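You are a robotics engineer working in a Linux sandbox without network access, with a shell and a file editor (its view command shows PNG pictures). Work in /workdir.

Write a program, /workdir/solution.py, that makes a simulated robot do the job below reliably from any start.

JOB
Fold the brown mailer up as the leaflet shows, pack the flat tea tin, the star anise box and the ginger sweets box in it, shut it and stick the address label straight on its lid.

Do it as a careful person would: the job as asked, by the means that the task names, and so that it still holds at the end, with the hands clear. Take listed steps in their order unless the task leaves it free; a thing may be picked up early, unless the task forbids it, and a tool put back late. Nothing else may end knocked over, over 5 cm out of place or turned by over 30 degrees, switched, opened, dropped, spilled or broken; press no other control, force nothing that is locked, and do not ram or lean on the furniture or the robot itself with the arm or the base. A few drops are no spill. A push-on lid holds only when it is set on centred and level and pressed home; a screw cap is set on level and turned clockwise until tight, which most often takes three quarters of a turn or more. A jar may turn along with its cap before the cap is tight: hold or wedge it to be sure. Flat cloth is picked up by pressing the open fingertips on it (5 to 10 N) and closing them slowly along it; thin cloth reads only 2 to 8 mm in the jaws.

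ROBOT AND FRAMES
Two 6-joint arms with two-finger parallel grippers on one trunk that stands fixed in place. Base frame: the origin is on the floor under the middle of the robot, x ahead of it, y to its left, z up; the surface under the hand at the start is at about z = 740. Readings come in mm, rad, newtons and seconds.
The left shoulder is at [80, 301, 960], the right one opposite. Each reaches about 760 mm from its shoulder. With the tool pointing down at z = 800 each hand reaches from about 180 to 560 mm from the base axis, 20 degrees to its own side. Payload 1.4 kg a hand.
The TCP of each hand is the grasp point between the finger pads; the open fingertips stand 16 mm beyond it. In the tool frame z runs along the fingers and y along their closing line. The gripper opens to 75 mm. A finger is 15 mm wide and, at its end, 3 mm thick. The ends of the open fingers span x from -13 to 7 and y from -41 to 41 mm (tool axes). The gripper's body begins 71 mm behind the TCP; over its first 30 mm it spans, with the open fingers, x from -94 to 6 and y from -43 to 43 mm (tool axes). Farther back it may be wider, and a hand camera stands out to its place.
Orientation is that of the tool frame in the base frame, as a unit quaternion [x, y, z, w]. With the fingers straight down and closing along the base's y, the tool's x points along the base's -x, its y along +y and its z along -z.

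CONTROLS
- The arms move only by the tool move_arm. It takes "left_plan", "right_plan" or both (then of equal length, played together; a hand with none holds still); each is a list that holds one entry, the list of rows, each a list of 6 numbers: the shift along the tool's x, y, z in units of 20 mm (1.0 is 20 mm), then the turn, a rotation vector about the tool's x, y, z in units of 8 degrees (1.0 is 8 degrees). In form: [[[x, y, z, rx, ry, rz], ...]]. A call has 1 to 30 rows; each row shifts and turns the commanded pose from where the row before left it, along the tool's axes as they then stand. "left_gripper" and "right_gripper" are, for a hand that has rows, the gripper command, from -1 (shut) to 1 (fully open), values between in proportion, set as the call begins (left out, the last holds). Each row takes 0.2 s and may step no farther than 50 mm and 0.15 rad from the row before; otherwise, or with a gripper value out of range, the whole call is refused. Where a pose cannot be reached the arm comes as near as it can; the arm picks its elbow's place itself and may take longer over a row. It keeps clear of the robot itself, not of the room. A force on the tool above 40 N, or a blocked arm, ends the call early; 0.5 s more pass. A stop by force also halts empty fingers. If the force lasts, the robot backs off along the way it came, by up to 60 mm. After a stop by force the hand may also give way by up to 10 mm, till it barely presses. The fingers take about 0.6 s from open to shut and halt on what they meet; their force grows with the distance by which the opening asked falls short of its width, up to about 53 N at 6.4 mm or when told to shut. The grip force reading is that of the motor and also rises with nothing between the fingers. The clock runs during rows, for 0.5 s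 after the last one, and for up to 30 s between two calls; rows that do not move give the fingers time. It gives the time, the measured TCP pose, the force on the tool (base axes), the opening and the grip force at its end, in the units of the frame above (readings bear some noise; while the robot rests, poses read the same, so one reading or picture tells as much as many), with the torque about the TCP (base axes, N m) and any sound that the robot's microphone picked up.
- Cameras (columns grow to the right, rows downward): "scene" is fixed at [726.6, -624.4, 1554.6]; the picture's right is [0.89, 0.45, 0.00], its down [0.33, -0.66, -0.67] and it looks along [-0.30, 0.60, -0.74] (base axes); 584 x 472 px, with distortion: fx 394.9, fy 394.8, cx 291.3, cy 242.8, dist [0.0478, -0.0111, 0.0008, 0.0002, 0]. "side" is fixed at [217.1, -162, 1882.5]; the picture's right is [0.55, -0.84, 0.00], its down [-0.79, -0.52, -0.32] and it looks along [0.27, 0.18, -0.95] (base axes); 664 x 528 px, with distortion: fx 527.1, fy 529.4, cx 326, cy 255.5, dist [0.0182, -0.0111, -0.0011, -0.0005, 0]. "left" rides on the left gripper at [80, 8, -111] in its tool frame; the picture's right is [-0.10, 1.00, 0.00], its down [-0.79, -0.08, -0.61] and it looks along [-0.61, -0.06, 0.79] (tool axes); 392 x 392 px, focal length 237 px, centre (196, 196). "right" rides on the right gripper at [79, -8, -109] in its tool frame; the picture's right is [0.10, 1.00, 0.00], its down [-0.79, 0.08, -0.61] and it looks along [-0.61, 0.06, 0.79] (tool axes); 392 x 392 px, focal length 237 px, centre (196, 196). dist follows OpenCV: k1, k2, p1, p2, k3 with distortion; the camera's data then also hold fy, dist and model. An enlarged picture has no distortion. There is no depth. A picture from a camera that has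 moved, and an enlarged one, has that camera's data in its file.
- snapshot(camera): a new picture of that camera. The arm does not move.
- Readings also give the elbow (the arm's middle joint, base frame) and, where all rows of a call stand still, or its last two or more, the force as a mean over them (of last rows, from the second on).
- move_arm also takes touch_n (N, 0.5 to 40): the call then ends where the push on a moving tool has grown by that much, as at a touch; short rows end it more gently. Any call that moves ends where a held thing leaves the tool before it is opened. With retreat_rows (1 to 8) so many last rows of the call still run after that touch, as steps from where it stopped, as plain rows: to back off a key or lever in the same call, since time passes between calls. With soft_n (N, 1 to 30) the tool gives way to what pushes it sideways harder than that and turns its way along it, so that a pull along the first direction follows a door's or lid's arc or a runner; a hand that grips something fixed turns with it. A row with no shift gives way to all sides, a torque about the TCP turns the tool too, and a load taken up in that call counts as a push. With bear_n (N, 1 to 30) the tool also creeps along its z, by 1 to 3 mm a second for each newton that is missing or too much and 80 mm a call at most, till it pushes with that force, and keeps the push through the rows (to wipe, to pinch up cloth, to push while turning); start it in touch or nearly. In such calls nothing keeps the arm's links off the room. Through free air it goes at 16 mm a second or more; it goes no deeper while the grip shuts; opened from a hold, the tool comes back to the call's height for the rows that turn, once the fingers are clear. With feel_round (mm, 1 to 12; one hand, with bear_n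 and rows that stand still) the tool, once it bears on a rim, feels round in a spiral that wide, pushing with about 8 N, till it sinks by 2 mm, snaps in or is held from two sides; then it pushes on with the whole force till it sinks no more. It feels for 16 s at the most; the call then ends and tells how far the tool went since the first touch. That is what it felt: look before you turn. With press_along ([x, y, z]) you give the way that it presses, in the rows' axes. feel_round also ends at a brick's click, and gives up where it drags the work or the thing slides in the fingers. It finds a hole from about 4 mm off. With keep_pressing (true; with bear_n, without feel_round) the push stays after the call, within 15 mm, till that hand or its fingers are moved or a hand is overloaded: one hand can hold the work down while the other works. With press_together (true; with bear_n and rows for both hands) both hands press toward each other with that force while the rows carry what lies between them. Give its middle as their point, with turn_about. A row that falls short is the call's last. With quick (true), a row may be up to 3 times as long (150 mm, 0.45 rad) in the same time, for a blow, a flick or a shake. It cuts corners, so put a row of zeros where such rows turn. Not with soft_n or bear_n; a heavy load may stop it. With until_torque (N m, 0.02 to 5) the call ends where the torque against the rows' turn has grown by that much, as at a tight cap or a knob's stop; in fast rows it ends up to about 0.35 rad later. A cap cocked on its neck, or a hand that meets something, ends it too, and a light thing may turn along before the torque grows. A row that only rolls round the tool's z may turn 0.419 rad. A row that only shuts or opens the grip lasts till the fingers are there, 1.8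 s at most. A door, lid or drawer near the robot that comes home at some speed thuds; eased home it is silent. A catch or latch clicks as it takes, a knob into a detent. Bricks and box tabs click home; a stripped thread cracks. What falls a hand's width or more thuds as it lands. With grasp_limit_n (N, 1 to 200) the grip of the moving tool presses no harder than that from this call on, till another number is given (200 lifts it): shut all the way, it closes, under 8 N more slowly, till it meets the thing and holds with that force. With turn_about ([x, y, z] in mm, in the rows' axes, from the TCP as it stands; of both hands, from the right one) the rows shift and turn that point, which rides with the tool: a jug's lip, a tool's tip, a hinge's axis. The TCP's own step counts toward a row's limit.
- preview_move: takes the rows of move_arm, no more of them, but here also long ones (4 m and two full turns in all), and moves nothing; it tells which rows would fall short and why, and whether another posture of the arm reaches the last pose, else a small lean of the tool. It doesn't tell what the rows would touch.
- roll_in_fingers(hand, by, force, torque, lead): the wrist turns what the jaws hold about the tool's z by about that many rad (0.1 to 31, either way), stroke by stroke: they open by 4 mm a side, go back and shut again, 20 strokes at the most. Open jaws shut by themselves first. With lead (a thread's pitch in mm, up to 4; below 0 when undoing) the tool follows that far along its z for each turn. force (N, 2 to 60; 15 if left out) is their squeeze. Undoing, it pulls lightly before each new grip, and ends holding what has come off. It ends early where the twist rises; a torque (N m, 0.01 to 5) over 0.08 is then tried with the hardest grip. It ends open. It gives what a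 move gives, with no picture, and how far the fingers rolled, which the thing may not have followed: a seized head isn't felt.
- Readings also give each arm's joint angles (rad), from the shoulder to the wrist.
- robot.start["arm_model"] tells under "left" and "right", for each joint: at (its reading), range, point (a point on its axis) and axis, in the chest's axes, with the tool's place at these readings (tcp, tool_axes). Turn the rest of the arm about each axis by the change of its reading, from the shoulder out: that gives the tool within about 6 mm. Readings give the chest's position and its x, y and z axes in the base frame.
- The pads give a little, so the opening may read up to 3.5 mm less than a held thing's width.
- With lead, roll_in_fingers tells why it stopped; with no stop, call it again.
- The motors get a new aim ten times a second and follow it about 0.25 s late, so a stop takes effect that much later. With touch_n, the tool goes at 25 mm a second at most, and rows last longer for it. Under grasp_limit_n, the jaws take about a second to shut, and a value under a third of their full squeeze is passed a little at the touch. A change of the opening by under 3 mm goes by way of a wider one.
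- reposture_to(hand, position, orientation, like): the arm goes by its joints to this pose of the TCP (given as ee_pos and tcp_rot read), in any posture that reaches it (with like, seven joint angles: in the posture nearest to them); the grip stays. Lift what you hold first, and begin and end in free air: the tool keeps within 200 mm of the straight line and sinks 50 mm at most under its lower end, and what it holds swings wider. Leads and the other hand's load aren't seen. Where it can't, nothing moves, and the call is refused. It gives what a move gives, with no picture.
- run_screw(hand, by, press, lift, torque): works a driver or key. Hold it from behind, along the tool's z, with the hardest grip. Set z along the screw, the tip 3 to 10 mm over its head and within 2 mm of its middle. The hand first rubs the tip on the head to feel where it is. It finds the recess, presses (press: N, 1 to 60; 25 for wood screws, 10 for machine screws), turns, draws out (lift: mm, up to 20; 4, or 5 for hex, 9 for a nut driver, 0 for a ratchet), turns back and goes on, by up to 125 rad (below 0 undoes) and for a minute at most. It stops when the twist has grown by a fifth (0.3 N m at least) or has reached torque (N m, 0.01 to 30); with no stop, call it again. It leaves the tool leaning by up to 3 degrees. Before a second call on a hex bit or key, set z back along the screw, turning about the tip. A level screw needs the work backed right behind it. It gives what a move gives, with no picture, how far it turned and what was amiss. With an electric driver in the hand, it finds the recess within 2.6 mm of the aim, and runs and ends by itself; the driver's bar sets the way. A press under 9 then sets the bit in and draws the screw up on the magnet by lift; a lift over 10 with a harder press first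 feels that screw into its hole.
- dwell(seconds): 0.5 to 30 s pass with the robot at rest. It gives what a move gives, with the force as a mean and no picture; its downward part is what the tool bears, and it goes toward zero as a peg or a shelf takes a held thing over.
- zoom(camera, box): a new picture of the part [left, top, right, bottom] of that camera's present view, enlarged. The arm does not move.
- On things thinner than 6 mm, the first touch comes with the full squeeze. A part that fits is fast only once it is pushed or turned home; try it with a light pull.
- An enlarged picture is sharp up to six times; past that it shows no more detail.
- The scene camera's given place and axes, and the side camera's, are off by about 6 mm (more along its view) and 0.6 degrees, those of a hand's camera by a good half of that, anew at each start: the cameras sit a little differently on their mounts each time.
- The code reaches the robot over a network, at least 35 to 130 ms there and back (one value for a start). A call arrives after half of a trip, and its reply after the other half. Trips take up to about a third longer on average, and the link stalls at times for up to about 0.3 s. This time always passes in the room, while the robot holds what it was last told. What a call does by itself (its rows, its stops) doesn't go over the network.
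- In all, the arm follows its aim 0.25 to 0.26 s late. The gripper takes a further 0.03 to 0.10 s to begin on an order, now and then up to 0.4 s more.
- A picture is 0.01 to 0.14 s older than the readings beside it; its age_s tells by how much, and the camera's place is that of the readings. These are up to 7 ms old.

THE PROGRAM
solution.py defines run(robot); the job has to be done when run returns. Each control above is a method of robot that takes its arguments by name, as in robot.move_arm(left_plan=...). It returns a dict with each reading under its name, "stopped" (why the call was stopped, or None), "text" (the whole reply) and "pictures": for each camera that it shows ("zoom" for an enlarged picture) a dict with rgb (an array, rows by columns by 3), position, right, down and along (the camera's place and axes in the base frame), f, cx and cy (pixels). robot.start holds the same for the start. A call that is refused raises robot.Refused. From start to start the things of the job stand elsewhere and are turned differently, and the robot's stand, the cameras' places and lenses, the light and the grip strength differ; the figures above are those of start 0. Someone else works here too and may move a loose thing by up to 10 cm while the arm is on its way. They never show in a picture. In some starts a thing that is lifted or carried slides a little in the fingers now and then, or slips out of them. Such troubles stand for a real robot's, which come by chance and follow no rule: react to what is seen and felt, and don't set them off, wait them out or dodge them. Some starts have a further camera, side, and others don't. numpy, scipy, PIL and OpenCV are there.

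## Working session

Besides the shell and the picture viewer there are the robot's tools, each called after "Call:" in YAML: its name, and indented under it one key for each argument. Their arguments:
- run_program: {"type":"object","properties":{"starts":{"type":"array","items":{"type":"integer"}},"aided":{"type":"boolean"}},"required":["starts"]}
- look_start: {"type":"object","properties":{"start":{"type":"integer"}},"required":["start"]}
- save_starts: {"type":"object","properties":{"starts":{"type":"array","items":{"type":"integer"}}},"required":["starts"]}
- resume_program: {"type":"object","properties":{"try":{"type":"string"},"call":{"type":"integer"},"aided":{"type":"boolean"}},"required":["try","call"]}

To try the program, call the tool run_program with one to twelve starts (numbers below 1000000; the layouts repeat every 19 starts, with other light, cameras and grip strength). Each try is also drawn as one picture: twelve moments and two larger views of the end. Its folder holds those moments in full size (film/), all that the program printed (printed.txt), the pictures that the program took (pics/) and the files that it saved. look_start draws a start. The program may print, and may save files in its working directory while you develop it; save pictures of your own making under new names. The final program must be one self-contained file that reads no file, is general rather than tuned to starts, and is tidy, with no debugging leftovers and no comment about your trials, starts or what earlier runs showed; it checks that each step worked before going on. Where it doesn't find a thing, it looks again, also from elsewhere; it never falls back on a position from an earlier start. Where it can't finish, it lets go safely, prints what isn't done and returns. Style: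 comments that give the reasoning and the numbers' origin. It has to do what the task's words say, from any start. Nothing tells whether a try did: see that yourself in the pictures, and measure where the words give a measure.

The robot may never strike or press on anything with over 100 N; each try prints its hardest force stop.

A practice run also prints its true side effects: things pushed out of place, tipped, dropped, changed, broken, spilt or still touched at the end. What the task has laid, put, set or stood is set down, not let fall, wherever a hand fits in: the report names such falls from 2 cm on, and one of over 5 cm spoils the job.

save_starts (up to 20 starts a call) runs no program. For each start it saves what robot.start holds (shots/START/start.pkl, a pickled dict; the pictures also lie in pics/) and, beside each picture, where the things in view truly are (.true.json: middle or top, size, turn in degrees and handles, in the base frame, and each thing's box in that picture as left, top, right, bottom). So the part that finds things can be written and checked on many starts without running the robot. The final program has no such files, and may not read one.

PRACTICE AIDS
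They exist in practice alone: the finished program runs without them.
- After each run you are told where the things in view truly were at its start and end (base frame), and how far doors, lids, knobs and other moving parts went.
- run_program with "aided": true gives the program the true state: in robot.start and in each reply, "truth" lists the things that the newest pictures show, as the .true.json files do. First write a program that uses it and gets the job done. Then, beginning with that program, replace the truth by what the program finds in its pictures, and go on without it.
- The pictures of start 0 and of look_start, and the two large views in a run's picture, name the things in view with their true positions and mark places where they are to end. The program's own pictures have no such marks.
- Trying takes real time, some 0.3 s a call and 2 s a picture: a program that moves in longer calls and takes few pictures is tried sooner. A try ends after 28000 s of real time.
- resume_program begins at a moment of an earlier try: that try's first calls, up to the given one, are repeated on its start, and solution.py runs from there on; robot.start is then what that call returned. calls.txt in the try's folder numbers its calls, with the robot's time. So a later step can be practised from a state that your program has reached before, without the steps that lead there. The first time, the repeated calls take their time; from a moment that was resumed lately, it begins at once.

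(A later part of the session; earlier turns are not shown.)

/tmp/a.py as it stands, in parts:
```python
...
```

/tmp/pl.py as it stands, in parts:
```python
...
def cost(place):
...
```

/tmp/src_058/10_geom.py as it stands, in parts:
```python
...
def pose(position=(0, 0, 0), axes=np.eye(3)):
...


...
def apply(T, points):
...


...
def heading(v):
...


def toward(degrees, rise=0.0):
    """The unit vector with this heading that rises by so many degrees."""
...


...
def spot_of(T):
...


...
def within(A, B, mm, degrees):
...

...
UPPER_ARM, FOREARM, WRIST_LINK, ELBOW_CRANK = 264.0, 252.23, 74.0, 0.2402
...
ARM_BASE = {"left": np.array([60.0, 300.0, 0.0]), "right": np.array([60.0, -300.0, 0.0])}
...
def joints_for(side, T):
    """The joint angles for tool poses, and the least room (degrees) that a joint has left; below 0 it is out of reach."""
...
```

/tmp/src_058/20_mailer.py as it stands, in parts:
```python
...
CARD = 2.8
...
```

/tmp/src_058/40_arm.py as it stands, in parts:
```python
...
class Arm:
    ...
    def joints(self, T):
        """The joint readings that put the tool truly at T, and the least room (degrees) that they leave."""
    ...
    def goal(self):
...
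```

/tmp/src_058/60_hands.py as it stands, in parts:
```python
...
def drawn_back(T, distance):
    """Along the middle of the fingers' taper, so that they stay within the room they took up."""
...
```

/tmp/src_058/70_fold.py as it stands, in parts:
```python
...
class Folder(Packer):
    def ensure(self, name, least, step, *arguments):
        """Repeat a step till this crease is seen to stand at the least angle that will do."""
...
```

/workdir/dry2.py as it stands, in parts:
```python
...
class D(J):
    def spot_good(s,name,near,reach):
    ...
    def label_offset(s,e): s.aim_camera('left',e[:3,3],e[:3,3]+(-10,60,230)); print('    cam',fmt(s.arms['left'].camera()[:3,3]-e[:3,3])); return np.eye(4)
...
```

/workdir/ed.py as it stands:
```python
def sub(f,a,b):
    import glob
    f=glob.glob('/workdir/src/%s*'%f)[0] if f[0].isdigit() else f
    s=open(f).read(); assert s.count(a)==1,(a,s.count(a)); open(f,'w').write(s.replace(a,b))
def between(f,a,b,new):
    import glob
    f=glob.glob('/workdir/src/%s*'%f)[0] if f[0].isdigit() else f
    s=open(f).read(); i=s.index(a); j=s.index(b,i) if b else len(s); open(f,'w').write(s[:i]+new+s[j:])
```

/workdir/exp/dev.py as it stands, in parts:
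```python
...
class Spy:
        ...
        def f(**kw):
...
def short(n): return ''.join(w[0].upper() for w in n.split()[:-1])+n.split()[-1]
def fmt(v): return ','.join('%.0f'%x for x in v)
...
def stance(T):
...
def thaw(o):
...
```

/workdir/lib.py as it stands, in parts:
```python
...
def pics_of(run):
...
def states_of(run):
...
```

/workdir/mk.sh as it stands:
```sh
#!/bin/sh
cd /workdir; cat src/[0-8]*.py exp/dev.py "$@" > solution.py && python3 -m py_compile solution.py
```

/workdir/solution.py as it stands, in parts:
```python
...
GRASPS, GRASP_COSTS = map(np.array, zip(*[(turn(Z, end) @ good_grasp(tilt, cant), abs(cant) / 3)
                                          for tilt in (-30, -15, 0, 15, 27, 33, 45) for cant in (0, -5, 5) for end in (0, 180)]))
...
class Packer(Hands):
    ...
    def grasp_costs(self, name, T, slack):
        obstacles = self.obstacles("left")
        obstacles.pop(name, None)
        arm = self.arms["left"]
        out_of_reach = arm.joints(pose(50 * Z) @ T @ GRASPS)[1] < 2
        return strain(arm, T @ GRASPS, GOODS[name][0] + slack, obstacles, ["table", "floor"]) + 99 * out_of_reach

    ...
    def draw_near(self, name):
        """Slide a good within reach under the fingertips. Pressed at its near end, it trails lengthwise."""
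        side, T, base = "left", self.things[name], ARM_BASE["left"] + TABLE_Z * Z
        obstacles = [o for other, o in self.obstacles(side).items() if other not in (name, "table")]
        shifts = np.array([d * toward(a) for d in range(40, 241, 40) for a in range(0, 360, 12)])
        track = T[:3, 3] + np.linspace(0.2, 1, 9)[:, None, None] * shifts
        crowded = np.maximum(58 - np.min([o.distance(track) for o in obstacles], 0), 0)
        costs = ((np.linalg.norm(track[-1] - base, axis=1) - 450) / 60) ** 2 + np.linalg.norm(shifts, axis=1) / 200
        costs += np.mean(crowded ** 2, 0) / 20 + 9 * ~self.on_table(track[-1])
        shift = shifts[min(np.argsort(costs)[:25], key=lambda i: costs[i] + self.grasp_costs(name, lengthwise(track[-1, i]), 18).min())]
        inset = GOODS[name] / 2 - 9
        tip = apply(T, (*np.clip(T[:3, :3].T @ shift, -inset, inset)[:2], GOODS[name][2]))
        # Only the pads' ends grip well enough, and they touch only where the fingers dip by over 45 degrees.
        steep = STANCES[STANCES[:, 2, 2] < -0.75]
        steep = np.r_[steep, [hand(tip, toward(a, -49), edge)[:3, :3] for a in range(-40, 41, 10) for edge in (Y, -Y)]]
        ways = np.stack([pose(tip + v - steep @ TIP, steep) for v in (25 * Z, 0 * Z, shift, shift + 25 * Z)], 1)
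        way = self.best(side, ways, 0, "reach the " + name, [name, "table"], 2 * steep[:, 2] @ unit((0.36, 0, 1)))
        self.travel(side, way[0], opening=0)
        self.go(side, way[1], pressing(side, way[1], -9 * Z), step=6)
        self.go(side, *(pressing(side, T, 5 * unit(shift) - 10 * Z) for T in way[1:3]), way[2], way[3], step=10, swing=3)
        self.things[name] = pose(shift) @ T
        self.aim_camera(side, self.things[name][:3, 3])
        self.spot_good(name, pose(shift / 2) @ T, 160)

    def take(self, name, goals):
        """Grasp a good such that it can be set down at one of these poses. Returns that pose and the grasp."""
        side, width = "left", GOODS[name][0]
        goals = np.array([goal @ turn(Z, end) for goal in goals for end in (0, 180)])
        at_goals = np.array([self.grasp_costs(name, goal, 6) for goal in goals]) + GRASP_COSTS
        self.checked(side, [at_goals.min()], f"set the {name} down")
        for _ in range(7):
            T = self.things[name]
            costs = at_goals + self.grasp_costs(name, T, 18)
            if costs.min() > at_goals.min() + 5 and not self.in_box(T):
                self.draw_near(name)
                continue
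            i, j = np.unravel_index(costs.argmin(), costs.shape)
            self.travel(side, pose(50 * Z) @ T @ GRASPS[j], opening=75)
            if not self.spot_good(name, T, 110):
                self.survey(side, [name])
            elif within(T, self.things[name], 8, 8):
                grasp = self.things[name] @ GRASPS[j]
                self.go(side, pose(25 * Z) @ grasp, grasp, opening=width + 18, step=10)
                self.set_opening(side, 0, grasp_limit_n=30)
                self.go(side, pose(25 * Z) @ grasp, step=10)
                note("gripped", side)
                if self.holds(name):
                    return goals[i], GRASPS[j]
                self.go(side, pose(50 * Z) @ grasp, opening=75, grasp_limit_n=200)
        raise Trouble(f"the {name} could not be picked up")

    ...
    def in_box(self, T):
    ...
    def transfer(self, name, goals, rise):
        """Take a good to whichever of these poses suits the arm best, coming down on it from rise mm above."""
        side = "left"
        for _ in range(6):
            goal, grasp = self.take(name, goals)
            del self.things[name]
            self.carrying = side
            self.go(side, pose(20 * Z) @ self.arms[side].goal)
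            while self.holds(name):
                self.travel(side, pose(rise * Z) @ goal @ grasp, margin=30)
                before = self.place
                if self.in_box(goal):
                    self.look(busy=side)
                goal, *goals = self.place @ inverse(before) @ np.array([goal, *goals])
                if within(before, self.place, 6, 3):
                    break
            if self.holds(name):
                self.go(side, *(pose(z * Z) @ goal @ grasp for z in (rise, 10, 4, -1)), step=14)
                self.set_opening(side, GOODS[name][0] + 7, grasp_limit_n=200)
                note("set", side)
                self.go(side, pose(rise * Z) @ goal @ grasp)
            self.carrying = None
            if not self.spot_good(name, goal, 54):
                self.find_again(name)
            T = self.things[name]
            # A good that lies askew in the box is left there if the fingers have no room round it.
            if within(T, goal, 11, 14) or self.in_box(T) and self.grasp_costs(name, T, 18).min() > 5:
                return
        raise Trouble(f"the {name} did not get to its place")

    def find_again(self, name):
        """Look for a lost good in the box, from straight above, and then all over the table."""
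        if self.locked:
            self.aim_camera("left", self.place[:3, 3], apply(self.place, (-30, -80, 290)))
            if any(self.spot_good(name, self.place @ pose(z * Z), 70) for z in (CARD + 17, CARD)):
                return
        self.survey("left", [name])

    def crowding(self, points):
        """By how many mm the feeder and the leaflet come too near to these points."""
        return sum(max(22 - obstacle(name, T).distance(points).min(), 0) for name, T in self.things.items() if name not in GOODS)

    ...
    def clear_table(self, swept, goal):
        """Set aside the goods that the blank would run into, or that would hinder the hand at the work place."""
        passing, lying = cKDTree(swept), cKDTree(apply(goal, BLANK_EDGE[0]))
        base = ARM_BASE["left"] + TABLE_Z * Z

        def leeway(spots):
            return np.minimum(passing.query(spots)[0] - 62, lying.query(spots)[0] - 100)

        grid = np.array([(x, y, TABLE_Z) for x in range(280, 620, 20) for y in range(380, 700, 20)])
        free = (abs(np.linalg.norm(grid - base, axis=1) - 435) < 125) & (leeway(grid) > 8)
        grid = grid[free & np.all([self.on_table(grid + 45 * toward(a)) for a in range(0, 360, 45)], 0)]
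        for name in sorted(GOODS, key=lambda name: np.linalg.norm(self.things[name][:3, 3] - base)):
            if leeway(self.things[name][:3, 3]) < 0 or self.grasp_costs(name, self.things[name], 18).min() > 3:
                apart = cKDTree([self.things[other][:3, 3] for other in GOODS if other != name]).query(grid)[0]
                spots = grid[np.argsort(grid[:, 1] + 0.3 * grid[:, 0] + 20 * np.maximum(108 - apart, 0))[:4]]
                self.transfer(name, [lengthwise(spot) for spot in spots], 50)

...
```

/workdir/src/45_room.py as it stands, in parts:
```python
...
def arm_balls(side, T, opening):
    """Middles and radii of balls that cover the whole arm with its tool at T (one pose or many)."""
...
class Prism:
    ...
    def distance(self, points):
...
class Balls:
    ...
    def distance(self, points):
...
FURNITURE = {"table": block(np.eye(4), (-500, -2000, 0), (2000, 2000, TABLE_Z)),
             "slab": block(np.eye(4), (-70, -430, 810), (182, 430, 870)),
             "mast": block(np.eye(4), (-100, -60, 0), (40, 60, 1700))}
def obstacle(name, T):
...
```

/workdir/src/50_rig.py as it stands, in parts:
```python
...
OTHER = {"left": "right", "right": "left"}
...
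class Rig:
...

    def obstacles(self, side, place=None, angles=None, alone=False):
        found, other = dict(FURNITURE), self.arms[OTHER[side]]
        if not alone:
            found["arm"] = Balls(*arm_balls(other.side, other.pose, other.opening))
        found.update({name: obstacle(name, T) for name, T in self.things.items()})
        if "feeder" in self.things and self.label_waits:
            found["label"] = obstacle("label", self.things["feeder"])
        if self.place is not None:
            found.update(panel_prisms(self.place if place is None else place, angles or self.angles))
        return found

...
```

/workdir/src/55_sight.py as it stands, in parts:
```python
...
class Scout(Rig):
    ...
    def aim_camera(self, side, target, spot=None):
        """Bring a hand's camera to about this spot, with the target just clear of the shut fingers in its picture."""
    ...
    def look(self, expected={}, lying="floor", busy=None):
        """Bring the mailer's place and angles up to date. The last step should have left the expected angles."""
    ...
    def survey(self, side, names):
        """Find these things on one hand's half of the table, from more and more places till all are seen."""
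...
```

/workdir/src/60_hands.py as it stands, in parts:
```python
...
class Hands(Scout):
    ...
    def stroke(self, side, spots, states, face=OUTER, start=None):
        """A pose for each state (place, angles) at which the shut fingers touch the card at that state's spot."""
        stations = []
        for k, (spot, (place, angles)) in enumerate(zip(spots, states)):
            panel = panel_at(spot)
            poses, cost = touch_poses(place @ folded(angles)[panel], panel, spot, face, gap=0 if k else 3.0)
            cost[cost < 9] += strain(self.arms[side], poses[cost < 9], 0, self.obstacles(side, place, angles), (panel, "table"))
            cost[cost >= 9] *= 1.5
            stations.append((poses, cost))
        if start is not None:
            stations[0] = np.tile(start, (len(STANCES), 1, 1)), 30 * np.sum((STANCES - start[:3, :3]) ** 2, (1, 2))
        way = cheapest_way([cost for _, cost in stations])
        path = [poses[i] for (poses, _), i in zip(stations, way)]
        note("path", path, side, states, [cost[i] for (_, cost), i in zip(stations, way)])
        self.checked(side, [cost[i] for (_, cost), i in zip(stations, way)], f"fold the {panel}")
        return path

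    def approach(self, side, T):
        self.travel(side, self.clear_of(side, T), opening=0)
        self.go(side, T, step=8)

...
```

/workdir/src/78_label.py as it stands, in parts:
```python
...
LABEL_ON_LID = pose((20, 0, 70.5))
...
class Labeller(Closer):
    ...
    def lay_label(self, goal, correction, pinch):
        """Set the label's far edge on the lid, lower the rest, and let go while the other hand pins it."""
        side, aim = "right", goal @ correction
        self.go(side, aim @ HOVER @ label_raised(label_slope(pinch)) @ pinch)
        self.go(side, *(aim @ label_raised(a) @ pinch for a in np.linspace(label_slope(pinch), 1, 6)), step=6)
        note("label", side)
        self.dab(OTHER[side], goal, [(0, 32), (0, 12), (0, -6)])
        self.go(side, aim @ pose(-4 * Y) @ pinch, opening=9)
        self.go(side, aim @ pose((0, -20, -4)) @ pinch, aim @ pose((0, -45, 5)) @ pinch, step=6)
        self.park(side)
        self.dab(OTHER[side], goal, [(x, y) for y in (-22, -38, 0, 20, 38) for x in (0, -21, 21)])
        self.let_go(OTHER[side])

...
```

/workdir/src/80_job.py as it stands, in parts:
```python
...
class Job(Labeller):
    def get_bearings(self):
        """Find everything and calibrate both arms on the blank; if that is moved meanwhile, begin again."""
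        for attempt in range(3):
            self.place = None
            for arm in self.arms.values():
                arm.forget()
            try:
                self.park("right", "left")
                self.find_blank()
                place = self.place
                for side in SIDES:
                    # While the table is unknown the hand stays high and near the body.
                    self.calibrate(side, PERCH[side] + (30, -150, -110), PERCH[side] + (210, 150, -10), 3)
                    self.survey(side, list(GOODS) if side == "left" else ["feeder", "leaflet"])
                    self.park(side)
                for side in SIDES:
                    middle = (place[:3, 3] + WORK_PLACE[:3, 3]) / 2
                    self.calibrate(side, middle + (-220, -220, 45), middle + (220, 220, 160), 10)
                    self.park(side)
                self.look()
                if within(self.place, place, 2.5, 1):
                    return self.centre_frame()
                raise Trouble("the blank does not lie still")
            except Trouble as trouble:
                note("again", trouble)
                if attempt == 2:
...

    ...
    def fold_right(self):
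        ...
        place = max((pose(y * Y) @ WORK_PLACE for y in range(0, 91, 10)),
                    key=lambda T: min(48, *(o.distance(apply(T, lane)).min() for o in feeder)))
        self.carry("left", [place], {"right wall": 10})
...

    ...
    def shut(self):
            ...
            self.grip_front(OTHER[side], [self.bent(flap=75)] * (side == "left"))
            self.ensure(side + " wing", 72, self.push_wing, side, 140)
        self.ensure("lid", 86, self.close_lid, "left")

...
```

```bash
cd /workdir; cat > /tmp/lh.py <<'EOF'
import sys
exec(open('lib.py').read())
for R in sys.argv[1:]:
  for d in sorted(glob.glob('runs/%03d_start*'%int(R))):
    s=d.split('start')[1]; out=[]
    for n,S in states_of(R+':'+s):
        if S.get('next',0) in('stick_label',None) and 'lid' in S['ANG']: out.append('%.1f'%S['ANG']['lid']); A=S['ANG']
    if out: print(R,s,' '.join(k for k,_ in itertools.groupby(out)),'|',*['%s=%.1f'%(short(k),A[k]) for k in('back','front','flap','left wing','right wing')])
EOF
python3 /tmp/lh.py 55 58
```

```text
55 63 86.3 85.8 86.2 91.2 91.1 91.2 | back=91.1 front=89.2 flap=88.5 Lwing=89.2 Rwing=89.2
55 65 91.2 90.4 90.3 91.2 91.1 90.6 91.2 91.1 | back=91.1 front=89.1 flap=88.5 Lwing=89.2 Rwing=89.2
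55 71 86.4 84.7 85.0 85.1 91.1 91.2 90.4 89.9 89.3 90.6 90.0 | back=91.1 front=89.2 flap=89.7 Lwing=89.1 Rwing=90.6
58 43 87.8 87.5 87.2 91.2 87.4 87.7 84.8 91.2 89.5 | back=91.1 front=89.1 flap=90.2 Lwing=89.1 Rwing=89.1
58 47 91.2 90.3 90.2 89.8 90.7 90.8 91.0 88.5 91.1 91.2 | back=91.1 front=89.1 flap=88.5 Lwing=89.2 Rwing=89.2
58 57 91.2 91.0 89.1 90.3 91.2 | back=91.1 front=89.1 flap=88.4 Lwing=89.2 Rwing=89.2
58 58 90.1 89.5 90.1 90.2 90.3 90.4 89.5 91.0 89.4 | back=91.1 front=89.1 flap=90.2 Lwing=89.7 Rwing=89.1
58 61 91.2 91.1 90.9 91.0 91.2 | back=91.1 front=89.1 flap=88.4 Lwing=89.2 Rwing=89.2
58 64 88.6 88.0 87.8 91.2 88.0 88.2 88.4 91.2 80.5 | back=91.1 front=89.1 flap=97.8 Lwing=89.1 Rwing=89.0
58 68 91.2 | back=91.1 front=89.2 flap=88.5 Lwing=91.0 Rwing=89.2
58 70 91.2 90.9 90.8 90.9 91.1 91.2 91.1 91.2 | back=91.1 front=89.1 flap=88.4 Lwing=89.2 Rwing=89.2
58 72 89.4 89.1 89.0 90.9 91.2 88.8 89.4 89.3 91.2 89.3 | back=91.1 front=89.1 flap=90.4 Lwing=89.1 Rwing=92.2
58 73 91.2 90.2 90.1 91.2 91.1 91.2 | back=91.1 front=89.1 flap=88.4 Lwing=89.2 Rwing=91.3
58 74 91.2 | back=91.1 front=89.2 flap=88.5 Lwing=89.2 Rwing=89.2
```

```bash
cd /workdir; cat > /tmp/lh2.py <<'EOF'
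import sys
exec(open('lib.py').read())
for R in sys.argv[1:]:
  for d in sorted(glob.glob('runs/%03d_start*'%int(R))):
    s=d.split('start')[1]; H=[(S['last_reply']['time'],dict(S['ANG']),S['last_reply'],S['things']) for n,S in states_of(R+':'+s) if S.get('next',0)=='shut']
    if not H or H[-1][1]['lid']<75: continue
    t=np.array([h[0] for h in H]); f=np.array([h[1]['flap'] for h in H]); i=np.argmax(f>115)
    k=next(j for j in range(i,len(H)) if H[j][1]['lid']>45)
    print(R,s,'lid %.1f'%H[-1][1]['lid'],'flapmax %.0f for %.0f s'%(f.max(),np.sum(np.diff(t)[f[1:]>115])),'wings %.0f %.0f'%(H[k][1]['left wing'],H[k][1]['right wing']),'lidmin %.0f'%min(h[1]['lid'] for h in H),'|',' '.join('%.0f'%x for x in f[i:]if x>110),'|',' '.join('%.1f'%h[1]['lid'] for h in H[-5:]))
print([t for t in H[-1][2]['truth'] if t['name'].endswith('r lid')])
EOF
python3 /tmp/lh2.py 55 58
```

```text
55 63 lid 86.3 flapmax 135 for 22 s wings 89 89 lidmin -14 | 123 126 133 133 133 133 134 135 135 135 126 116 | 82.6 85.9 86.2 86.3 86.3
55 65 lid 91.2 flapmax 138 for 23 s wings 89 89 lidmin -20 | 125 130 138 137 137 137 136 136 136 136 128 120 | 84.6 91.2 91.2 91.2 91.2
55 70 lid 77.8 flapmax 138 for 25 s wings 88 89 lidmin -18 | 124 128 137 134 134 134 135 136 138 138 132 124 118 | 80.3 80.8 77.8 77.8 77.8
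55 71 lid 86.4 flapmax 136 for 22 s wings 88 91 lidmin -19 | 124 128 134 134 134 134 134 135 136 136 129 120 | 74.5 86.1 86.3 86.4 86.4
58 43 lid 87.8 flapmax 139 for 28 s wings 89 89 lidmin -16 | 124 129 135 133 137 136 137 139 139 139 134 125 113 | 86.2 91.2 91.2 87.8 87.8
58 47 lid 91.2 flapmax 135 for 26 s wings 89 88 lidmin -16 | 124 128 135 133 133 133 135 135 135 135 128 116 | 89.7 91.2 91.2 91.2 91.2
58 57 lid 91.2 flapmax 135 for 24 s wings 88 88 lidmin -13 | 122 126 135 134 134 134 135 134 135 134 125 113 | 90.0 91.2 91.2 91.2 91.2
58 58 lid 90.1 flapmax 135 for 27 s wings 90 88 lidmin -19 | 122 127 132 132 132 132 134 134 135 135 125 118 | 86.5 91.2 91.2 90.1 90.1
58 61 lid 91.2 flapmax 133 for 24 s wings 88 88 lidmin -13 | 122 125 132 132 132 132 132 132 133 133 125 113 | 88.5 91.2 91.2 91.2 91.2
58 64 lid 88.6 flapmax 136 for 25 s wings 89 89 lidmin -13 | 124 128 134 134 134 134 135 136 136 136 127 116 | 89.7 91.2 91.2 88.6 88.6
58 68 lid 91.2 flapmax 136 for 27 s wings 91 88 lidmin -16 | 122 127 133 135 136 134 134 135 135 136 128 118 | 88.4 91.2 91.2 91.2 91.2
58 70 lid 91.2 flapmax 134 for 28 s wings 88 89 lidmin -15 | 122 126 134 132 132 132 134 134 134 134 125 116 | 87.8 91.2 91.2 91.2 91.2
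58 72 lid 89.4 flapmax 136 for 27 s wings 88 92 lidmin -15 | 123 125 133 133 134 134 135 135 136 136 126 113 | 87.8 91.2 91.2 89.4 89.4
58 73 lid 91.2 flapmax 133 for 25 s wings 88 91 lidmin -13 | 122 125 129 132 132 132 133 133 133 133 124 110 | 90.0 91.2 91.2 91.2 91.2
58 74 lid 91.2 flapmax 135 for 26 s wings 88 88 lidmin -16 | 122 127 133 134 133 133 134 135 135 135 127 119 | 87.8 91.2 91.2 91.2 91.2
[]
```

```bash
cd /workdir; sed -i "s/if H\[j\]\[1\]\['lid'\]>45)/if H[j][1]['lid']>-45)/" /tmp/lh2.py; python3 /tmp/lh2.py 55 58 | cut -d'|' -f1
```

```text
55 63 lid 86.3 flapmax 135 for 22 s wings 87 89 lidmin -14 
55 65 lid 91.2 flapmax 138 for 23 s wings 84 87 lidmin -20 
55 70 lid 77.8 flapmax 138 for 25 s wings 85 89 lidmin -18 
55 71 lid 86.4 flapmax 136 for 22 s wings 84 91 lidmin -19 
58 43 lid 87.8 flapmax 139 for 28 s wings 88 88 lidmin -16 
58 47 lid 91.2 flapmax 135 for 26 s wings 89 86 lidmin -16 
58 57 lid 91.2 flapmax 135 for 24 s wings 85 88 lidmin -13 
58 58 lid 90.1 flapmax 135 for 27 s wings 90 85 lidmin -19 
58 61 lid 91.2 flapmax 133 for 24 s wings 88 84 lidmin -13 
58 64 lid 88.6 flapmax 136 for 25 s wings 89 89 lidmin -13 
58 68 lid 91.2 flapmax 136 for 27 s wings 91 85 lidmin -16 
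58 70 lid 91.2 flapmax 134 for 28 s wings 88 89 lidmin -15 
58 72 lid 89.4 flapmax 136 for 27 s wings 88 92 lidmin -15 
58 73 lid 91.2 flapmax 133 for 25 s wings 85 91 lidmin -13 
58 74 lid 91.2 flapmax 135 for 26 s wings 85 88 lidmin -16 
[]
```

```bash
cd /workdir; PYTHONPATH=. python3 - <<'EOF'
from ed import *
sub('60','''            cost[cost >= 9] *= 1.5
''','''            cost[cost >= 9] *= 1.5
            cost[cost < 9] += np.maximum(12 - self.room_behind(side, poses[cost < 9]), 0) / 3
''')
sub('60','''    def approach(self, side, T):
''','''    def room_behind(self, side, poses):
        """How near the arm comes to the loose things when it draws back from these poses."""
        middles, radii = arm_balls(side, drawn_back(poses, 25), 0)
        return np.min([(o.distance(middles) - radii).min(-1) for o in self.loose_things().values()], 0)

    def approach(self, side, T):
''')
sub('50','''        found.update({name: obstacle(name, T) for name, T in self.things.items()})
        if "feeder" in self.things and self.label_waits:
            found["label"] = obstacle("label", self.things["feeder"])
''','')
sub('50','''    def obstacles(self, side, place=None, angles=None, alone=False):
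        found, other = dict(FURNITURE), self.arms[OTHER[side]]
''','''    def loose_things(self):
        found = {name: obstacle(name, T) for name, T in self.things.items()}
        if "feeder" in found and self.label_waits:
            found["label"] = obstacle("label", self.things["feeder"])
        return found

    def obstacles(self, side, place=None, angles=None, alone=False):
        found, other = {**FURNITURE, **self.loose_things()}, self.arms[OTHER[side]]
''')
sub('80','key=lambda T: min(48, ','key=lambda T: min(52, ')
sub('80','''            self.ensure(side + " wing", 72, self.push_wing, side, 140)
''','''            # Wings that come to rest a little short of square rub on the liners, which keeps the lid down.
            self.ensure(side + " wing", 72, self.push_wing, side, 132)
''')
sub('78','for y in (-22, -38, 0, 20, 38) for x in (0, -21, 21)])','for y in (38, 20, 0, -22, -38) for x in (21, 0, -21)])')
sub('78','''        self.look()
        offset = self.label_offset(self.place @ LABEL_ON_LID)
''','''        self.look()
        self.ensure("lid", 86, self.press_lid, "left")
        offset = self.label_offset(self.place @ LABEL_ON_LID)
''')
EOF
./mk.sh exp/a.py; export OMP_NUM_THREADS=1; (python3 dry2.py fold_right fold_right 0 2 4 5 10 11 > /tmp/d1.txt 2>&1 &  python3 dry2.py fold_right fold_right 12 13 14 15 17 18 > /tmp/d2.txt 2>&1; wait); cat /tmp/d1.txt /tmp/d2.txt | cut -c1-170 | tr '\n' ' ' | sed 's/== /\n/g; s/  */ /g; s/412,105 -*[0-9.]* //g; s/3. calls [0-9]* s cpu [0-9]*//g'; echo; awk '/== get_bear/{f=1} /== lay_out/{f=0} f' runs/058_start67/log.txt | cut -c1-150;  awk '/== fold_right/{f=1} f' runs/058_start67/log.txt | cut -c1-150 | head -8; python3 hist.py 58:67 ginger
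```

```text
layout 0 carry 412,175,-81 r fold the right liner cost max 5.6 at 0, mean 0.9  label 12 sweep/approach/travel; 
layout 2 carry 412,155,-81 r fold the right liner cost max 2.7 at 0, mean 0.5  feeder 6 lock_side/roll_liner/roll; 
layout 4 carry 412,155,-81 r fold the right liner cost max 2.2 at 0, mean 0.4  
layout 5 carry 412,125,-81 r fold the right liner cost max 2.3 at 0, mean 0.4  feeder 14 sweep/approach/travel; 
layout 10 carry 412,185,-81 r fold the right liner cost max 2.1 at 0, mean 0.4  
layout 11 carry 412,185,-81 r fold the right liner cost max 1.7 at 0, mean 0.3  feeder 9 crease/sweep/approach; 
layout 12 carry 412,195,-81 r fold the right liner cost max 2.5 at 0, mean 0.4  feeder 10 crease/sweep/approach; 
layout 13 carry 412,185,-81  feeder 13 sweep/approach/travel; 
layout 14 carry 412,175,-81  
layout 15 carry 412,135,-81 r fold the right liner cost max 2.8 at 0, mean 0.5  feeder 11 crease/sweep/approach; 
layout 17 carry 412,195,-81 r fold the right liner cost max 2.2 at 0, mean 0.4  feeder 7 crease/sweep/approach; 
layout 18 carry 412,195,-81 r fold the right liner cost max 2.1 at 0, mean 0.4  
#86 == get_bearings t=196: box 408,74,741 y-109
    found flat t err -1,2,0 sh 85
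#91 gripped: |l tip -288,-121,29 err -0,1,-0 F 1,-2,-1 op 51.5
    found flat t err -1,3,0 sh 92
#112 look drag: 423,87,-86 sh 88
#127 look drag: 425,89,-83 sh 90
#375 == fold_right t=956: box 394,105,741 y-73
    l set the flat tea tin down cost max 2.3 at 0, mean 2.3
    found flat t err -2,2,0 sh 70
#380 gripped: |l tip -337,37,36 err 0,0,3 F -0,0,-3 op 51.5
#385 look transf: 400,106,-73 sh 65
    found flat t err -2,2,2 sh 49
    l set the star anise box down cost max 3.0 at 0, mean 3.0
    found star a err 1,4,1 sh 89
#1 701,406,748,-62,0,0 L 239,600,956 R 294,-64,999 
```

```bash
cd /workdir; python3 - <<'EOF'
exec(open('lib.py').read())
for n,S in states_of('58:67'):
    if 403<=n<=412:
        r=S['last_reply']; S=thaw(S); a=S['arms']['left']
        print(n,fmt(np.degrees(r['left_joint angles'])),'| ik read',fmt(np.degrees(joints_for('left',a.read)[0])),'aim',fmt(np.degrees(joints_for('left',a.aim)[0])),'room %.1f'%a.joints(a.goal)[1],stance(a.goal),fmt(a.goal[:3,3]),fmt(spot_of(S['things']['ginger sweets box'])))
print(np.degrees(a.terms[:6]))
for R in ('55','58'):
  for d in sorted(glob.glob('runs/0%s_start*'%R)):
    s=d.split('start')[1]; o=[]; was=False
    for n,S in states_of(R+':'+s):
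        r=S['last_reply']; now=40<r['left_opening']<55 and r['left_grip_force']>15
        if now and not was and S.get('next') in('lay_out','pack_goods'): o.append('%.0f/%.0f'%(np.degrees(r['left_joint angles'][2]),np.hypot(r['left_ee_pos'][0]-60,r['left_ee_pos'][1]-300)) if len(r['left_joint angles'])==6 else '%.0f/%.0f'%(np.degrees(r['left_joint angles'][3]),np.hypot(r['left_ee_pos'][0]-60,r['left_ee_pos'][1]-300)))
        was=now
    print(R,s,int(s)%19,*o)
EOF
```

```text
404 -6,73,0,37,30,106,16 | ik read 6,73,37,30,16,16 aim 6,72,39,29,16,16 room 16.1 27/45/-180 698,399,809 706,404,117
406 -6,81,0,22,38,106,16 | ik read 6,82,22,39,16,16 aim 6,79,25,36,16,16 room 2.6 28/45/-180 706,406,809 715,411,118
407 -6,80,0,22,37,106,16 | ik read 6,80,23,36,16,16 aim 6,79,25,36,16,16 room 2.6 28/45/-180 706,406,809 715,411,118
409 -6,63,0,57,18,107,17 | ik read 6,63,57,18,17,18 aim 6,64,56,21,17,18 room 33.1 29/45/-180 674,398,809 683,403,119
410 -6,64,0,56,21,107,17 | ik read 6,64,56,21,17,18 aim 6,64,56,21,17,18 room 33.1 29/45/-180 674,398,809 683,403,119
412 -6,64,0,56,21,107,17 | ik read 6,64,56,20,17,17 aim 6,64,56,21,17,18 room 33.1 29/45/-180 674,398,809 801,428,35
[-0.2 -0.1 -0.  -3.  -0.7 -0.5]
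55 58 1 119/348 91/353 51/479 94/491 142/322 119/436
55 61 4 107/381 66/485
55 63 6 95/308 64/446 105/402 77/482 147/295 125/407 102/489
55 64 7 105/371
55 65 8 100/391 71/488 59/504 144/303 97/472 95/472 121/417
55 67 10 85/340
55 68 11
55 70 13 72/477 147/296 108/436 89/524
55 71 14 78/361 67/550 142/313 42/587 108/469 108/468
55 72 15 80/421 42/597 37/600
55 73 16 128/243 40/566 57/492
55 74 17 151/199 95/326 59/500
58 43 5 94/308 56/513 142/313 100/467 88/524
58 47 9 78/353 105/393 60/463 140/320 93/489 117/435
58 57 0 85/328 34/524 68/450 138/316 74/550
58 58 1 119/351 91/352 52/479 81/526 144/312 123/423
58 61 4 106/383 75/484 142/323 95/453 105/490
58 64 7 105/371 146/303 93/493 46/609
58 67 10 86/337 142/299 61/524
58 68 11 45/582 83/519 122/390 97/502
58 70 13 65/489 147/295 108/434 90/522
58 72 15 81/420 43/598 29/630 144/314 83/525 118/439
58 73 16 128/241 43/561 58/488 94/482 143/308 120/425
58 74 17 151/200 95/324 59/498 93/486 111/430 147/316
```

```bash
cd /workdir; python3 - <<'EOF'
exec(open('lib.py').read())
P=pics_of('58:67'); ks=[k for k in P if 404<k<412]; print(ks)
cv2.imwrite('v/a.png',np.hstack([cv2.imread(P[k]) for k in sorted(ks)]))
EOF
```

```text
[411, 408, 405]
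```

View /workdir/v/a.png

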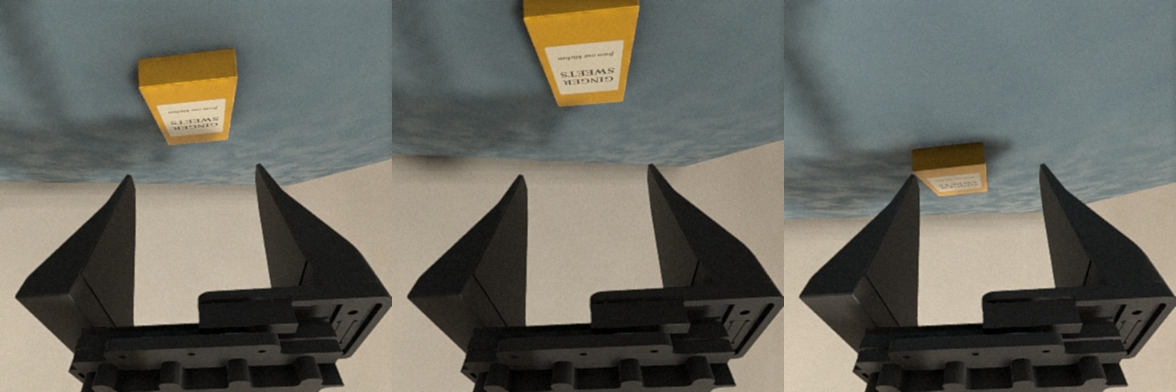

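```bash
cd /workdir; PYTHONPATH=. python3 - <<'EOF'
from ed import *
sub('65','''        out_of_reach = arm.joints(pose(50 * Z) @ T @ GRASPS)[1] < 2
''','''        # A closer look may show the good to lie a little farther out.
        farther = pose(18 * toward(heading(T[:3, 3] - ARM_BASE["left"]))) @ T
        out_of_reach = (arm.joints(pose(50 * Z) @ T @ GRASPS)[1] < 2) | (arm.joints(farther @ GRASPS)[0][:, 2] < ELBOW_CRANK + 0.2)
''')
sub('65','''        self.things[name] = pose(shift) @ T
        self.aim_camera(side, self.things[name][:3, 3])
        self.spot_good(name, pose(shift / 2) @ T, 160)
''','''        self.things[name] = pose(shift) @ T
        self.find_again(name, pose(shift / 2) @ T)
''')
sub('65','''            if not self.spot_good(name, T, 110):
                self.survey(side, [name])
            elif''','''            if not self.spot_good(name, T, 110) or not within(T, self.things[name], 30, 30):
                self.find_again(name, T)
            elif''')
sub('65','''                self.find_again(name)
''','''                self.find_again(name, goal)
''')
between('65','    def find_again(self, name):','    def crowding','''    def find_again(self, name, near):
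        """Look for a good from high above where it should be, and then all over the table."""
        if self.in_box(near):
            self.aim_camera("left", self.place[:3, 3], apply(self.place, (-30, -80, 290)))
            found = any(self.spot_good(name, self.place @ pose(z * Z), 70) for z in (CARD + 17, CARD))
        else:
            self.aim_camera("left", near[:3, 3], near[:3, 3] + 280 * Z + 0.4 * (ARM_BASE["left"] - near[:3, 3]) * (1, 1, 0))
            found = self.spot_good(name, near, 160)
        if not found:
            self.survey("left", [name])

''')
sub('65','''            if leeway(self.things[name][:3, 3]) < 0 or self.grasp_costs(name, self.things[name], 18).min() > 3:
''','''            T = self.things[name]
            if leeway(T[:3, 3]) < 0 or np.linalg.norm(T[:3, 3] - base) > 590 or self.grasp_costs(name, T, 18).min() > 3:
''')
sub('65','''"""Set aside the goods that the blank would run into, or that would hinder the hand at the work place."""''','''"""Set aside the goods that the blank would run into, that would hinder a hand, or that are hard to reach."""''')
EOF
./mk.sh exp/a.py; export OMP_NUM_THREADS=1; (python3 dry2.py lay_out lay_out 0 1 2 3 4 5 6 7 8 9 > /tmp/d1.txt 2>&1 &  python3 dry2.py lay_out lay_out 10 11 12 13 14 15 16 17 18 > /tmp/d2.txt 2>&1; wait); cat /tmp/d1.txt /tmp/d2.txt | grep -v drag | cut -c1-170 | tr '\n' ' ' | sed 's/== /\n/g; s/  */ /g; s/[0-9]* calls [0-9]* s cpu [0-9]*//g; s/cost max//g; s/, mean [0-9.]*//g'
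```

```text
layout 0 465,142 118.0 moved star 340,460 moved ging 600,440  
layout 1 340,54 -105.0 drew flat 249,297 -> 323,525 moved flat 600,380 moved star 340,440 moved ging 460,440  
layout 2 387,133 -91.0 moved flat 340,440 drew ging 554,556 -> 481,523 moved ging 520,420  
layout 3 358,-37 -121.0 moved star 340,440 moved ging 540,380 drew flat 668,366 -> 534,217 moved flat 460,460  
layout 4 428,95 -82.0 moved flat 340,440 moved ging 540,380  
layout 5 351,77 -101.0 moved flat 340,440 moved ging 580,380  
layout 6 403,-96 -89.0 moved flat 340,440 moved star 460,440 moved ging 560,380  
layout 7 458,29 -120.0 moved flat 340,440 moved ging 320,560  
layout 8 456,-78 -116.0 moved flat 340,440 moved star 540,380 moved ging 460,460  
layout 9 420,-100 -52.0 moved flat 340,440 moved star 540,380 moved ging 460,460  
layout 10 408,74 -109.0 moved flat 340,440 moved ging 460,440  
layout 11 459,90 -118.0 drew ging 760,323 -> 640,323 moved ging 320,560  
layout 12 344,92 -97.0 moved star 540,420 moved ging 400,500  
layout 13 415,121 -56.0 moved ging 580,400  
layout 14 430,-9 -54.0 moved flat 340,440 moved ging 520,420  
layout 15 434,121 -132.0 moved flat 340,440 moved star 600,380 drew ging 711,170 -> 672,178 moved ging 500,440  
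layout 16 362,-35 -116.0 moved star 340,440 moved flat 540,380 drew ging 665,58 -> 545,266 moved ging 460,460  
layout 17 348,15 -107.0 moved flat 540,380 moved ging 340,440 moved star 460,460  
layout 18 496,230 164.0 moved ging 540,540  
```

```bash
cd /workdir; export OMP_NUM_THREADS=1; (python3 dry2.py shut stick_label 3 2>&1 | tail -8 | cut -c1-150 & python3 dry2.py raise_walls pack_goods 11 2>&1 | tail -22 | cut -c1-150; wait)
```

```text
== layout 3 412,105 -121.0
    r hold the front wall cost max 2.0 at 1, mean 1.3
    cam -47,99,177
    cam -9,54,176
    84 calls 229 s cpu 9
== layout 11 412,105 -118.0
    l fold the flap cost max 3.4 at 0, mean 1.9
    l hold the front wall cost max 1.6 at 0, mean 1.6
    r hold the front wall cost max 2.1 at 3, mean 2.0
    carry 412,185,-81
    r fold the right liner cost max 1.7 at 0, mean 0.3
    l set the flat tea tin down cost max 2.6 at 0, mean 2.6
    l set the star anise box down cost max 3.3 at 0, mean 3.3
    192 calls 566 s cpu 44 label 13 grip_front/park/let_go; feeder 9 crease/sweep/approach;
```

Call:
run_program:
  starts: [78,79,82,84,88,90,94,86,87,93,83,76]
  aided: true

```text
start 78: the program ran to its end; ended at 1359 s after 544 calls; force stops 1, the hardest at 42 N; side effects: parcel lid is still touched; parcel flap is still touched; picture: runs/059_start78/film.png
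truly, at the start (base frame, mm): brown mailer middle [387.0, 133.0, 741.0], turned -91.0 degrees; flat tea tin middle [520.0, 370.0, 748.0], turned -29.0 degrees; brown mailer inside top [391.0, 133.0, 743.0], turned -91.0 degrees; star anise box middle [628.0, 419.0, 748.0], turned 61.0 degrees; ginger sweets box middle [554.0, 556.0, 748.0], turned 32.0 degrees; address label middle [559.0, -215.0, 815.0], turned -67.0 degrees; brown mailer right front ear middle [293.0, 18.0, 741.0], turned to -0.0 degrees (shut 90.0, open 0.0); brown mailer right outer wall middle [385.0, 5.0, 741.0], turned to -0.0 degrees (shut 90.0, open 0.0); brown mailer right wall top middle [385.0, -32.0, 741.0], turned to 0.0 degrees (shut 90.0, open 0.0); brown mailer right inner wall middle [384.0, -70.0, 741.0], turned to 0.0 degrees (shut 90.0, open 0.0); brown mailer front wall middle [294.0, 135.0, 741.0], turned to -0.0 degrees (shut 90.0, open 0.0); brown mailer right back ear middle [477.0, 16.0, 741.0], turned to 0.0 degrees (shut 90.0, open 0.0); brown mailer back wall middle [481.0, 132.0, 741.0], turned to -0.0 degrees (shut 90.0, open 0.0); brown mailer left front ear middle [297.0, 251.0, 741.0], turned to -0.0 degrees (shut 90.0, open 0.0); brown mailer left outer wall middle [389.0, 261.0, 741.0], turned to -0.0 degrees (shut 90.0, open 0.0); brown mailer right lid wing middle [571.0, 23.0, 741.0], turned to 0.0 degrees (shut 90.0, open 0.0)
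truly, at the end (base frame, mm): brown mailer middle [282.0, 308.0, 841.0], turned -66.0 degrees; flat tea tin middle [287.0, 253.0, 846.0], turned -66.0 degrees; brown mailer inside top [285.0, 309.0, 844.0], turned -66.0 degrees; star anise box middle [255.0, 314.0, 845.0], turned 115.0 degrees; ginger sweets box middle [267.0, 280.0, 861.0], turned 113.0 degrees; address label middle [559.0, -215.0, 815.0], turned -67.0 degrees; brown mailer lid middle [320.0, 324.0, 983.0], turned to -18.8 degrees (shut 90.0, open 0.0); brown mailer tuck flap middle [296.0, 312.0, 1038.0], turned to 98.7 degrees (shut 90.0, open 0.0); brown mailer left lid wing middle [262.0, 392.0, 986.0], turned to 80.2 degrees (shut 90.0, open 0.0); brown mailer right lid wing middle [331.0, 236.0, 984.0], turned to 83.9 degrees (shut 90.0, open 0.0); brown mailer back wall middle [325.0, 327.0, 893.0], turned to 87.3 degrees (shut 90.0, open 0.0); brown mailer left wall top middle [226.0, 381.0, 908.0], turned to 87.8 degrees (shut 90.0, open 0.0); brown mailer right wall top middle [299.0, 216.0, 907.0], turned to 81.4 degrees (shut 90.0, open 0.0); brown mailer left back ear middle [265.0, 399.0, 885.0], turned to 89.5 degrees (shut 90.0, open 0.0); brown mailer left inner wall middle [237.0, 382.0, 876.0], turned to 91.6 degrees (shut 90.0, open 0.0); brown mailer right inner wall middle [307.0, 224.0, 875.0], turned to 97.9 degrees (shut 90.0, open 0.0)
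truly, parts that move: brown mailer right front ear turns from 90 (shut) to 0 (open) degrees: -0 at the start, -13.6 to 153.6 on the way, 89.5 at the end; brown mailer right outer wall turns from 90 (shut) to 0 (open) degrees: -0 at the start, -0.2 to 90.4 on the way, 89.6 at the end; brown mailer right wall top turns from 90 (shut) to 0 (open) degrees: 0 at the start, 0 to 95.1 on the way, 81.4 at the end; brown mailer right inner wall turns from 90 (shut) to 0 (open) degrees: 0 at the start, 0 to 109.8 on the way, 97.9 at the end; brown mailer front wall turns from 90 (shut) to 0 (open) degrees: -0 at the start, -0 to 142.9 on the way, 89.3 at the end; brown mailer right back ear turns from 90 (shut) to 0 (open) degrees: 0 at the start, -20.2 to 143.2 on the way, 89.5 at the end; brown mailer back wall turns from 90 (shut) to 0 (open) degrees: -0 at the start, -0.4 to 145.1 on the way, 87.3 at the end; brown mailer left front ear turns from 90 (shut) to 0 (open) degrees: -0 at the start, -13.6 to 149.4 on the way, 89.5 at the end
tag 232302-8053
#543 look tuck: 489,145,-91 sh 4 ERR 231,145,-25 tilt18 lid=84/-19 flap=102
TROUBLE shut the mailer is lost from sight ['ensure', 'close_lid', 'tuck', 'look', 'look']
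#544 == end t=1359: box 282,308,841 y-66 tilt18 back=87 flap=99 front=89 LBear=90 LFear=90 Lliner=92 Lrim=88 Lwall=90 Lwing=80 lid=-19 RBear=90 RFear=90 Rliner=98 Rrim=81 Rwall=90 Rwing=84
 real 1901 cpu 267

start 79: the program ran to its end; ended at 1371 s after 575 calls; force stops 0; side effects: parcel front is still touched; picture: runs/059_start79/film.png
truly, at the start (base frame, mm): brown mailer middle [358.0, -37.0, 741.0], turned -121.0 degrees; flat tea tin middle [668.0, 366.0, 748.0], turned -148.0 degrees; brown mailer inside top [361.0, -39.0, 743.0], turned -121.0 degrees; star anise box middle [334.0, 222.0, 748.0], turned -156.0 degrees; ginger sweets box middle [485.0, 286.0, 748.0], turned -82.0 degrees; address label middle [328.0, -390.0, 815.0], turned -99.0 degrees; brown mailer right front ear middle [219.0, -90.0, 741.0], turned to -0.0 degrees (shut 90.0, open 0.0); brown mailer front wall middle [278.0, 10.0, 741.0], turned to 0.0 degrees (shut 90.0, open 0.0); brown mailer right outer wall middle [293.0, -147.0, 741.0], turned to -0.0 degrees (shut 90.0, open 0.0); brown mailer right wall top middle [274.0, -180.0, 741.0], turned to 0.0 degrees (shut 90.0, open 0.0); brown mailer right inner wall middle [255.0, -212.0, 741.0], turned to 0.0 degrees (shut 90.0, open 0.0); brown mailer right back ear middle [378.0, -184.0, 741.0], turned to 0.0 degrees (shut 90.0, open 0.0); brown mailer back wall middle [439.0, -85.0, 741.0], turned to -0.0 degrees (shut 90.0, open 0.0); brown mailer left front ear middle [338.0, 110.0, 741.0], turned to -0.0 degrees (shut 90.0, open 0.0); brown mailer left outer wall middle [423.0, 73.0, 741.0], turned to -0.0 degrees (shut 90.0, open 0.0); brown mailer left back ear middle [496.0, 16.0, 741.0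], turned to 0.0 degrees (shut 90.0, open 0.0)
truly, at the end (base frame, mm): brown mailer middle [327.0, 212.0, 741.0], turned -56.0 degrees; flat tea tin middle [351.0, 196.0, 751.0], turned -55.0 degrees; brown mailer inside top [330.0, 214.0, 743.0], turned -56.0 degrees; star anise box middle [306.0, 240.0, 751.0], turned -56.0 degrees; ginger sweets box middle [335.0, 226.0, 768.0], turned -55.0 degrees; address label middle [328.0, -390.0, 815.0], turned -99.0 degrees; brown mailer front wall middle [278.0, 178.0, 776.0], turned to 89.4 degrees (shut 90.0, open 0.0); brown mailer right front ear middle [350.0, 119.0, 775.0], turned to 89.5 degrees (shut 90.0, open 0.0); brown mailer right wall top middle [377.0, 137.0, 811.0], turned to 81.9 degrees (shut 90.0, open 0.0); brown mailer right inner wall middle [375.0, 140.0, 777.0], turned to 97.4 degrees (shut 90.0, open 0.0); brown mailer right outer wall middle [379.0, 134.0, 776.0], turned to 89.6 degrees (shut 90.0, open 0.0); brown mailer tuck flap middle [333.0, 216.0, 918.0], turned to 83.6 degrees (shut 90.0, open 0.0); brown mailer left lid wing middle [301.0, 299.0, 860.0], turned to 79.0 degrees (shut 90.0, open 0.0); brown mailer right back ear middle [407.0, 157.0, 777.0], turned to 89.5 degrees (shut 90.0, open 0.0); brown mailer right lid wing middle [397.0, 156.0, 860.0], turned to 82.8 degrees (shut 90.0, open 0.0); brown mailer back wall middle [378.0, 247.0, 776.0], turned to 84.6 degrees (shut 90.0, open 0.0)
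truly, parts that move: brown mailer right front ear turns from 90 (shut) to 0 (open) degrees: -0 at the start, -13.5 to 149.4 on the way, 89.5 at the end; brown mailer front wall turns from 90 (shut) to 0 (open) degrees: 0 at the start, 0 to 142.8 on the way, 89.4 at the end; brown mailer right outer wall turns from 90 (shut) to 0 (open) degrees: -0 at the start, -0.5 to 90.4 on the way, 89.6 at the end; brown mailer right wall top turns from 90 (shut) to 0 (open) degrees: 0 at the start, 0 to 98 on the way, 81.9 at the end; brown mailer right inner wall turns from 90 (shut) to 0 (open) degrees: 0 at the start, 0 to 109.7 on the way, 97.4 at the end; brown mailer right back ear turns from 90 (shut) to 0 (open) degrees: 0 at the start, -25.6 to 141.9 on the way, 89.5 at the end; brown mailer back wall turns from 90 (shut) to 0 (open) degrees: -0 at the start, -0.4 to 147 on the way, 84.6 at the end; brown mailer left front ear turns from 90 (shut) to 0 (open) degrees: -0 at the start, -13.5 to 153.1 on the way, 89.5 at the end
tag 232302-8955
    l tuck the flap in cost max 107.0 at 6, mean 29.8
TROUBLE shut the left hand has no room to tuck the flap in ['ensure', 'close_lid', 'tuck', 'best', 'checked']
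#575 == end t=1371: box 327,212,741 y-56 back=85 flap=84 front=89 LBear=90 LFear=90 Lliner=91 Lrim=88 Lwall=90 Lwing=79 lid=18 RBear=90 RFear=90 Rliner=97 Rrim=82 Rwall=90 Rwing=83
 real 1863 cpu 240

start 82: the program ran to its end; ended at 1393 s after 574 calls; force stops 0; side effects: parcel lid is still touched; parcel flap is still touched; picture: runs/059_start82/film.png
truly, at the start (base frame, mm): brown mailer middle [403.0, -96.0, 741.0], turned -89.0 degrees; flat tea tin middle [365.0, 266.0, 748.0], turned -105.0 degrees; brown mailer inside top [407.0, -96.0, 743.0], turned -89.0 degrees; star anise box middle [488.0, 184.0, 748.0], turned -97.0 degrees; ginger sweets box middle [514.0, 320.0, 748.0], turned -96.0 degrees; address label middle [457.0, -408.0, 815.0], turned -60.0 degrees; brown mailer right front ear middle [312.0, -213.0, 741.0], turned to -0.0 degrees (shut 90.0, open 0.0); brown mailer right outer wall middle [404.0, -224.0, 741.0], turned to -0.0 degrees (shut 90.0, open 0.0); brown mailer front wall middle [309.0, -97.0, 741.0], turned to 0.0 degrees (shut 90.0, open 0.0); brown mailer right wall top middle [404.0, -262.0, 741.0], turned to 0.0 degrees (shut 90.0, open 0.0); brown mailer right inner wall middle [404.0, -299.0, 741.0], turned to 0.0 degrees (shut 90.0, open 0.0); brown mailer right back ear middle [496.0, -212.0, 741.0], turned to 0.0 degrees (shut 90.0, open 0.0); brown mailer back wall middle [496.0, -96.0, 741.0], turned to -0.0 degrees (shut 90.0, open 0.0); brown mailer left front ear middle [310.0, 19.0, 741.0], turned to -0.0 degrees (shut 90.0, open 0.0); brown mailer left outer wall middle [402.0, 32.0, 741.0], turned to -0.0 degrees (shut 90.0, open 0.0); label feeder middle [489.0, -389.0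, 777.0], turned -60.0 degrees
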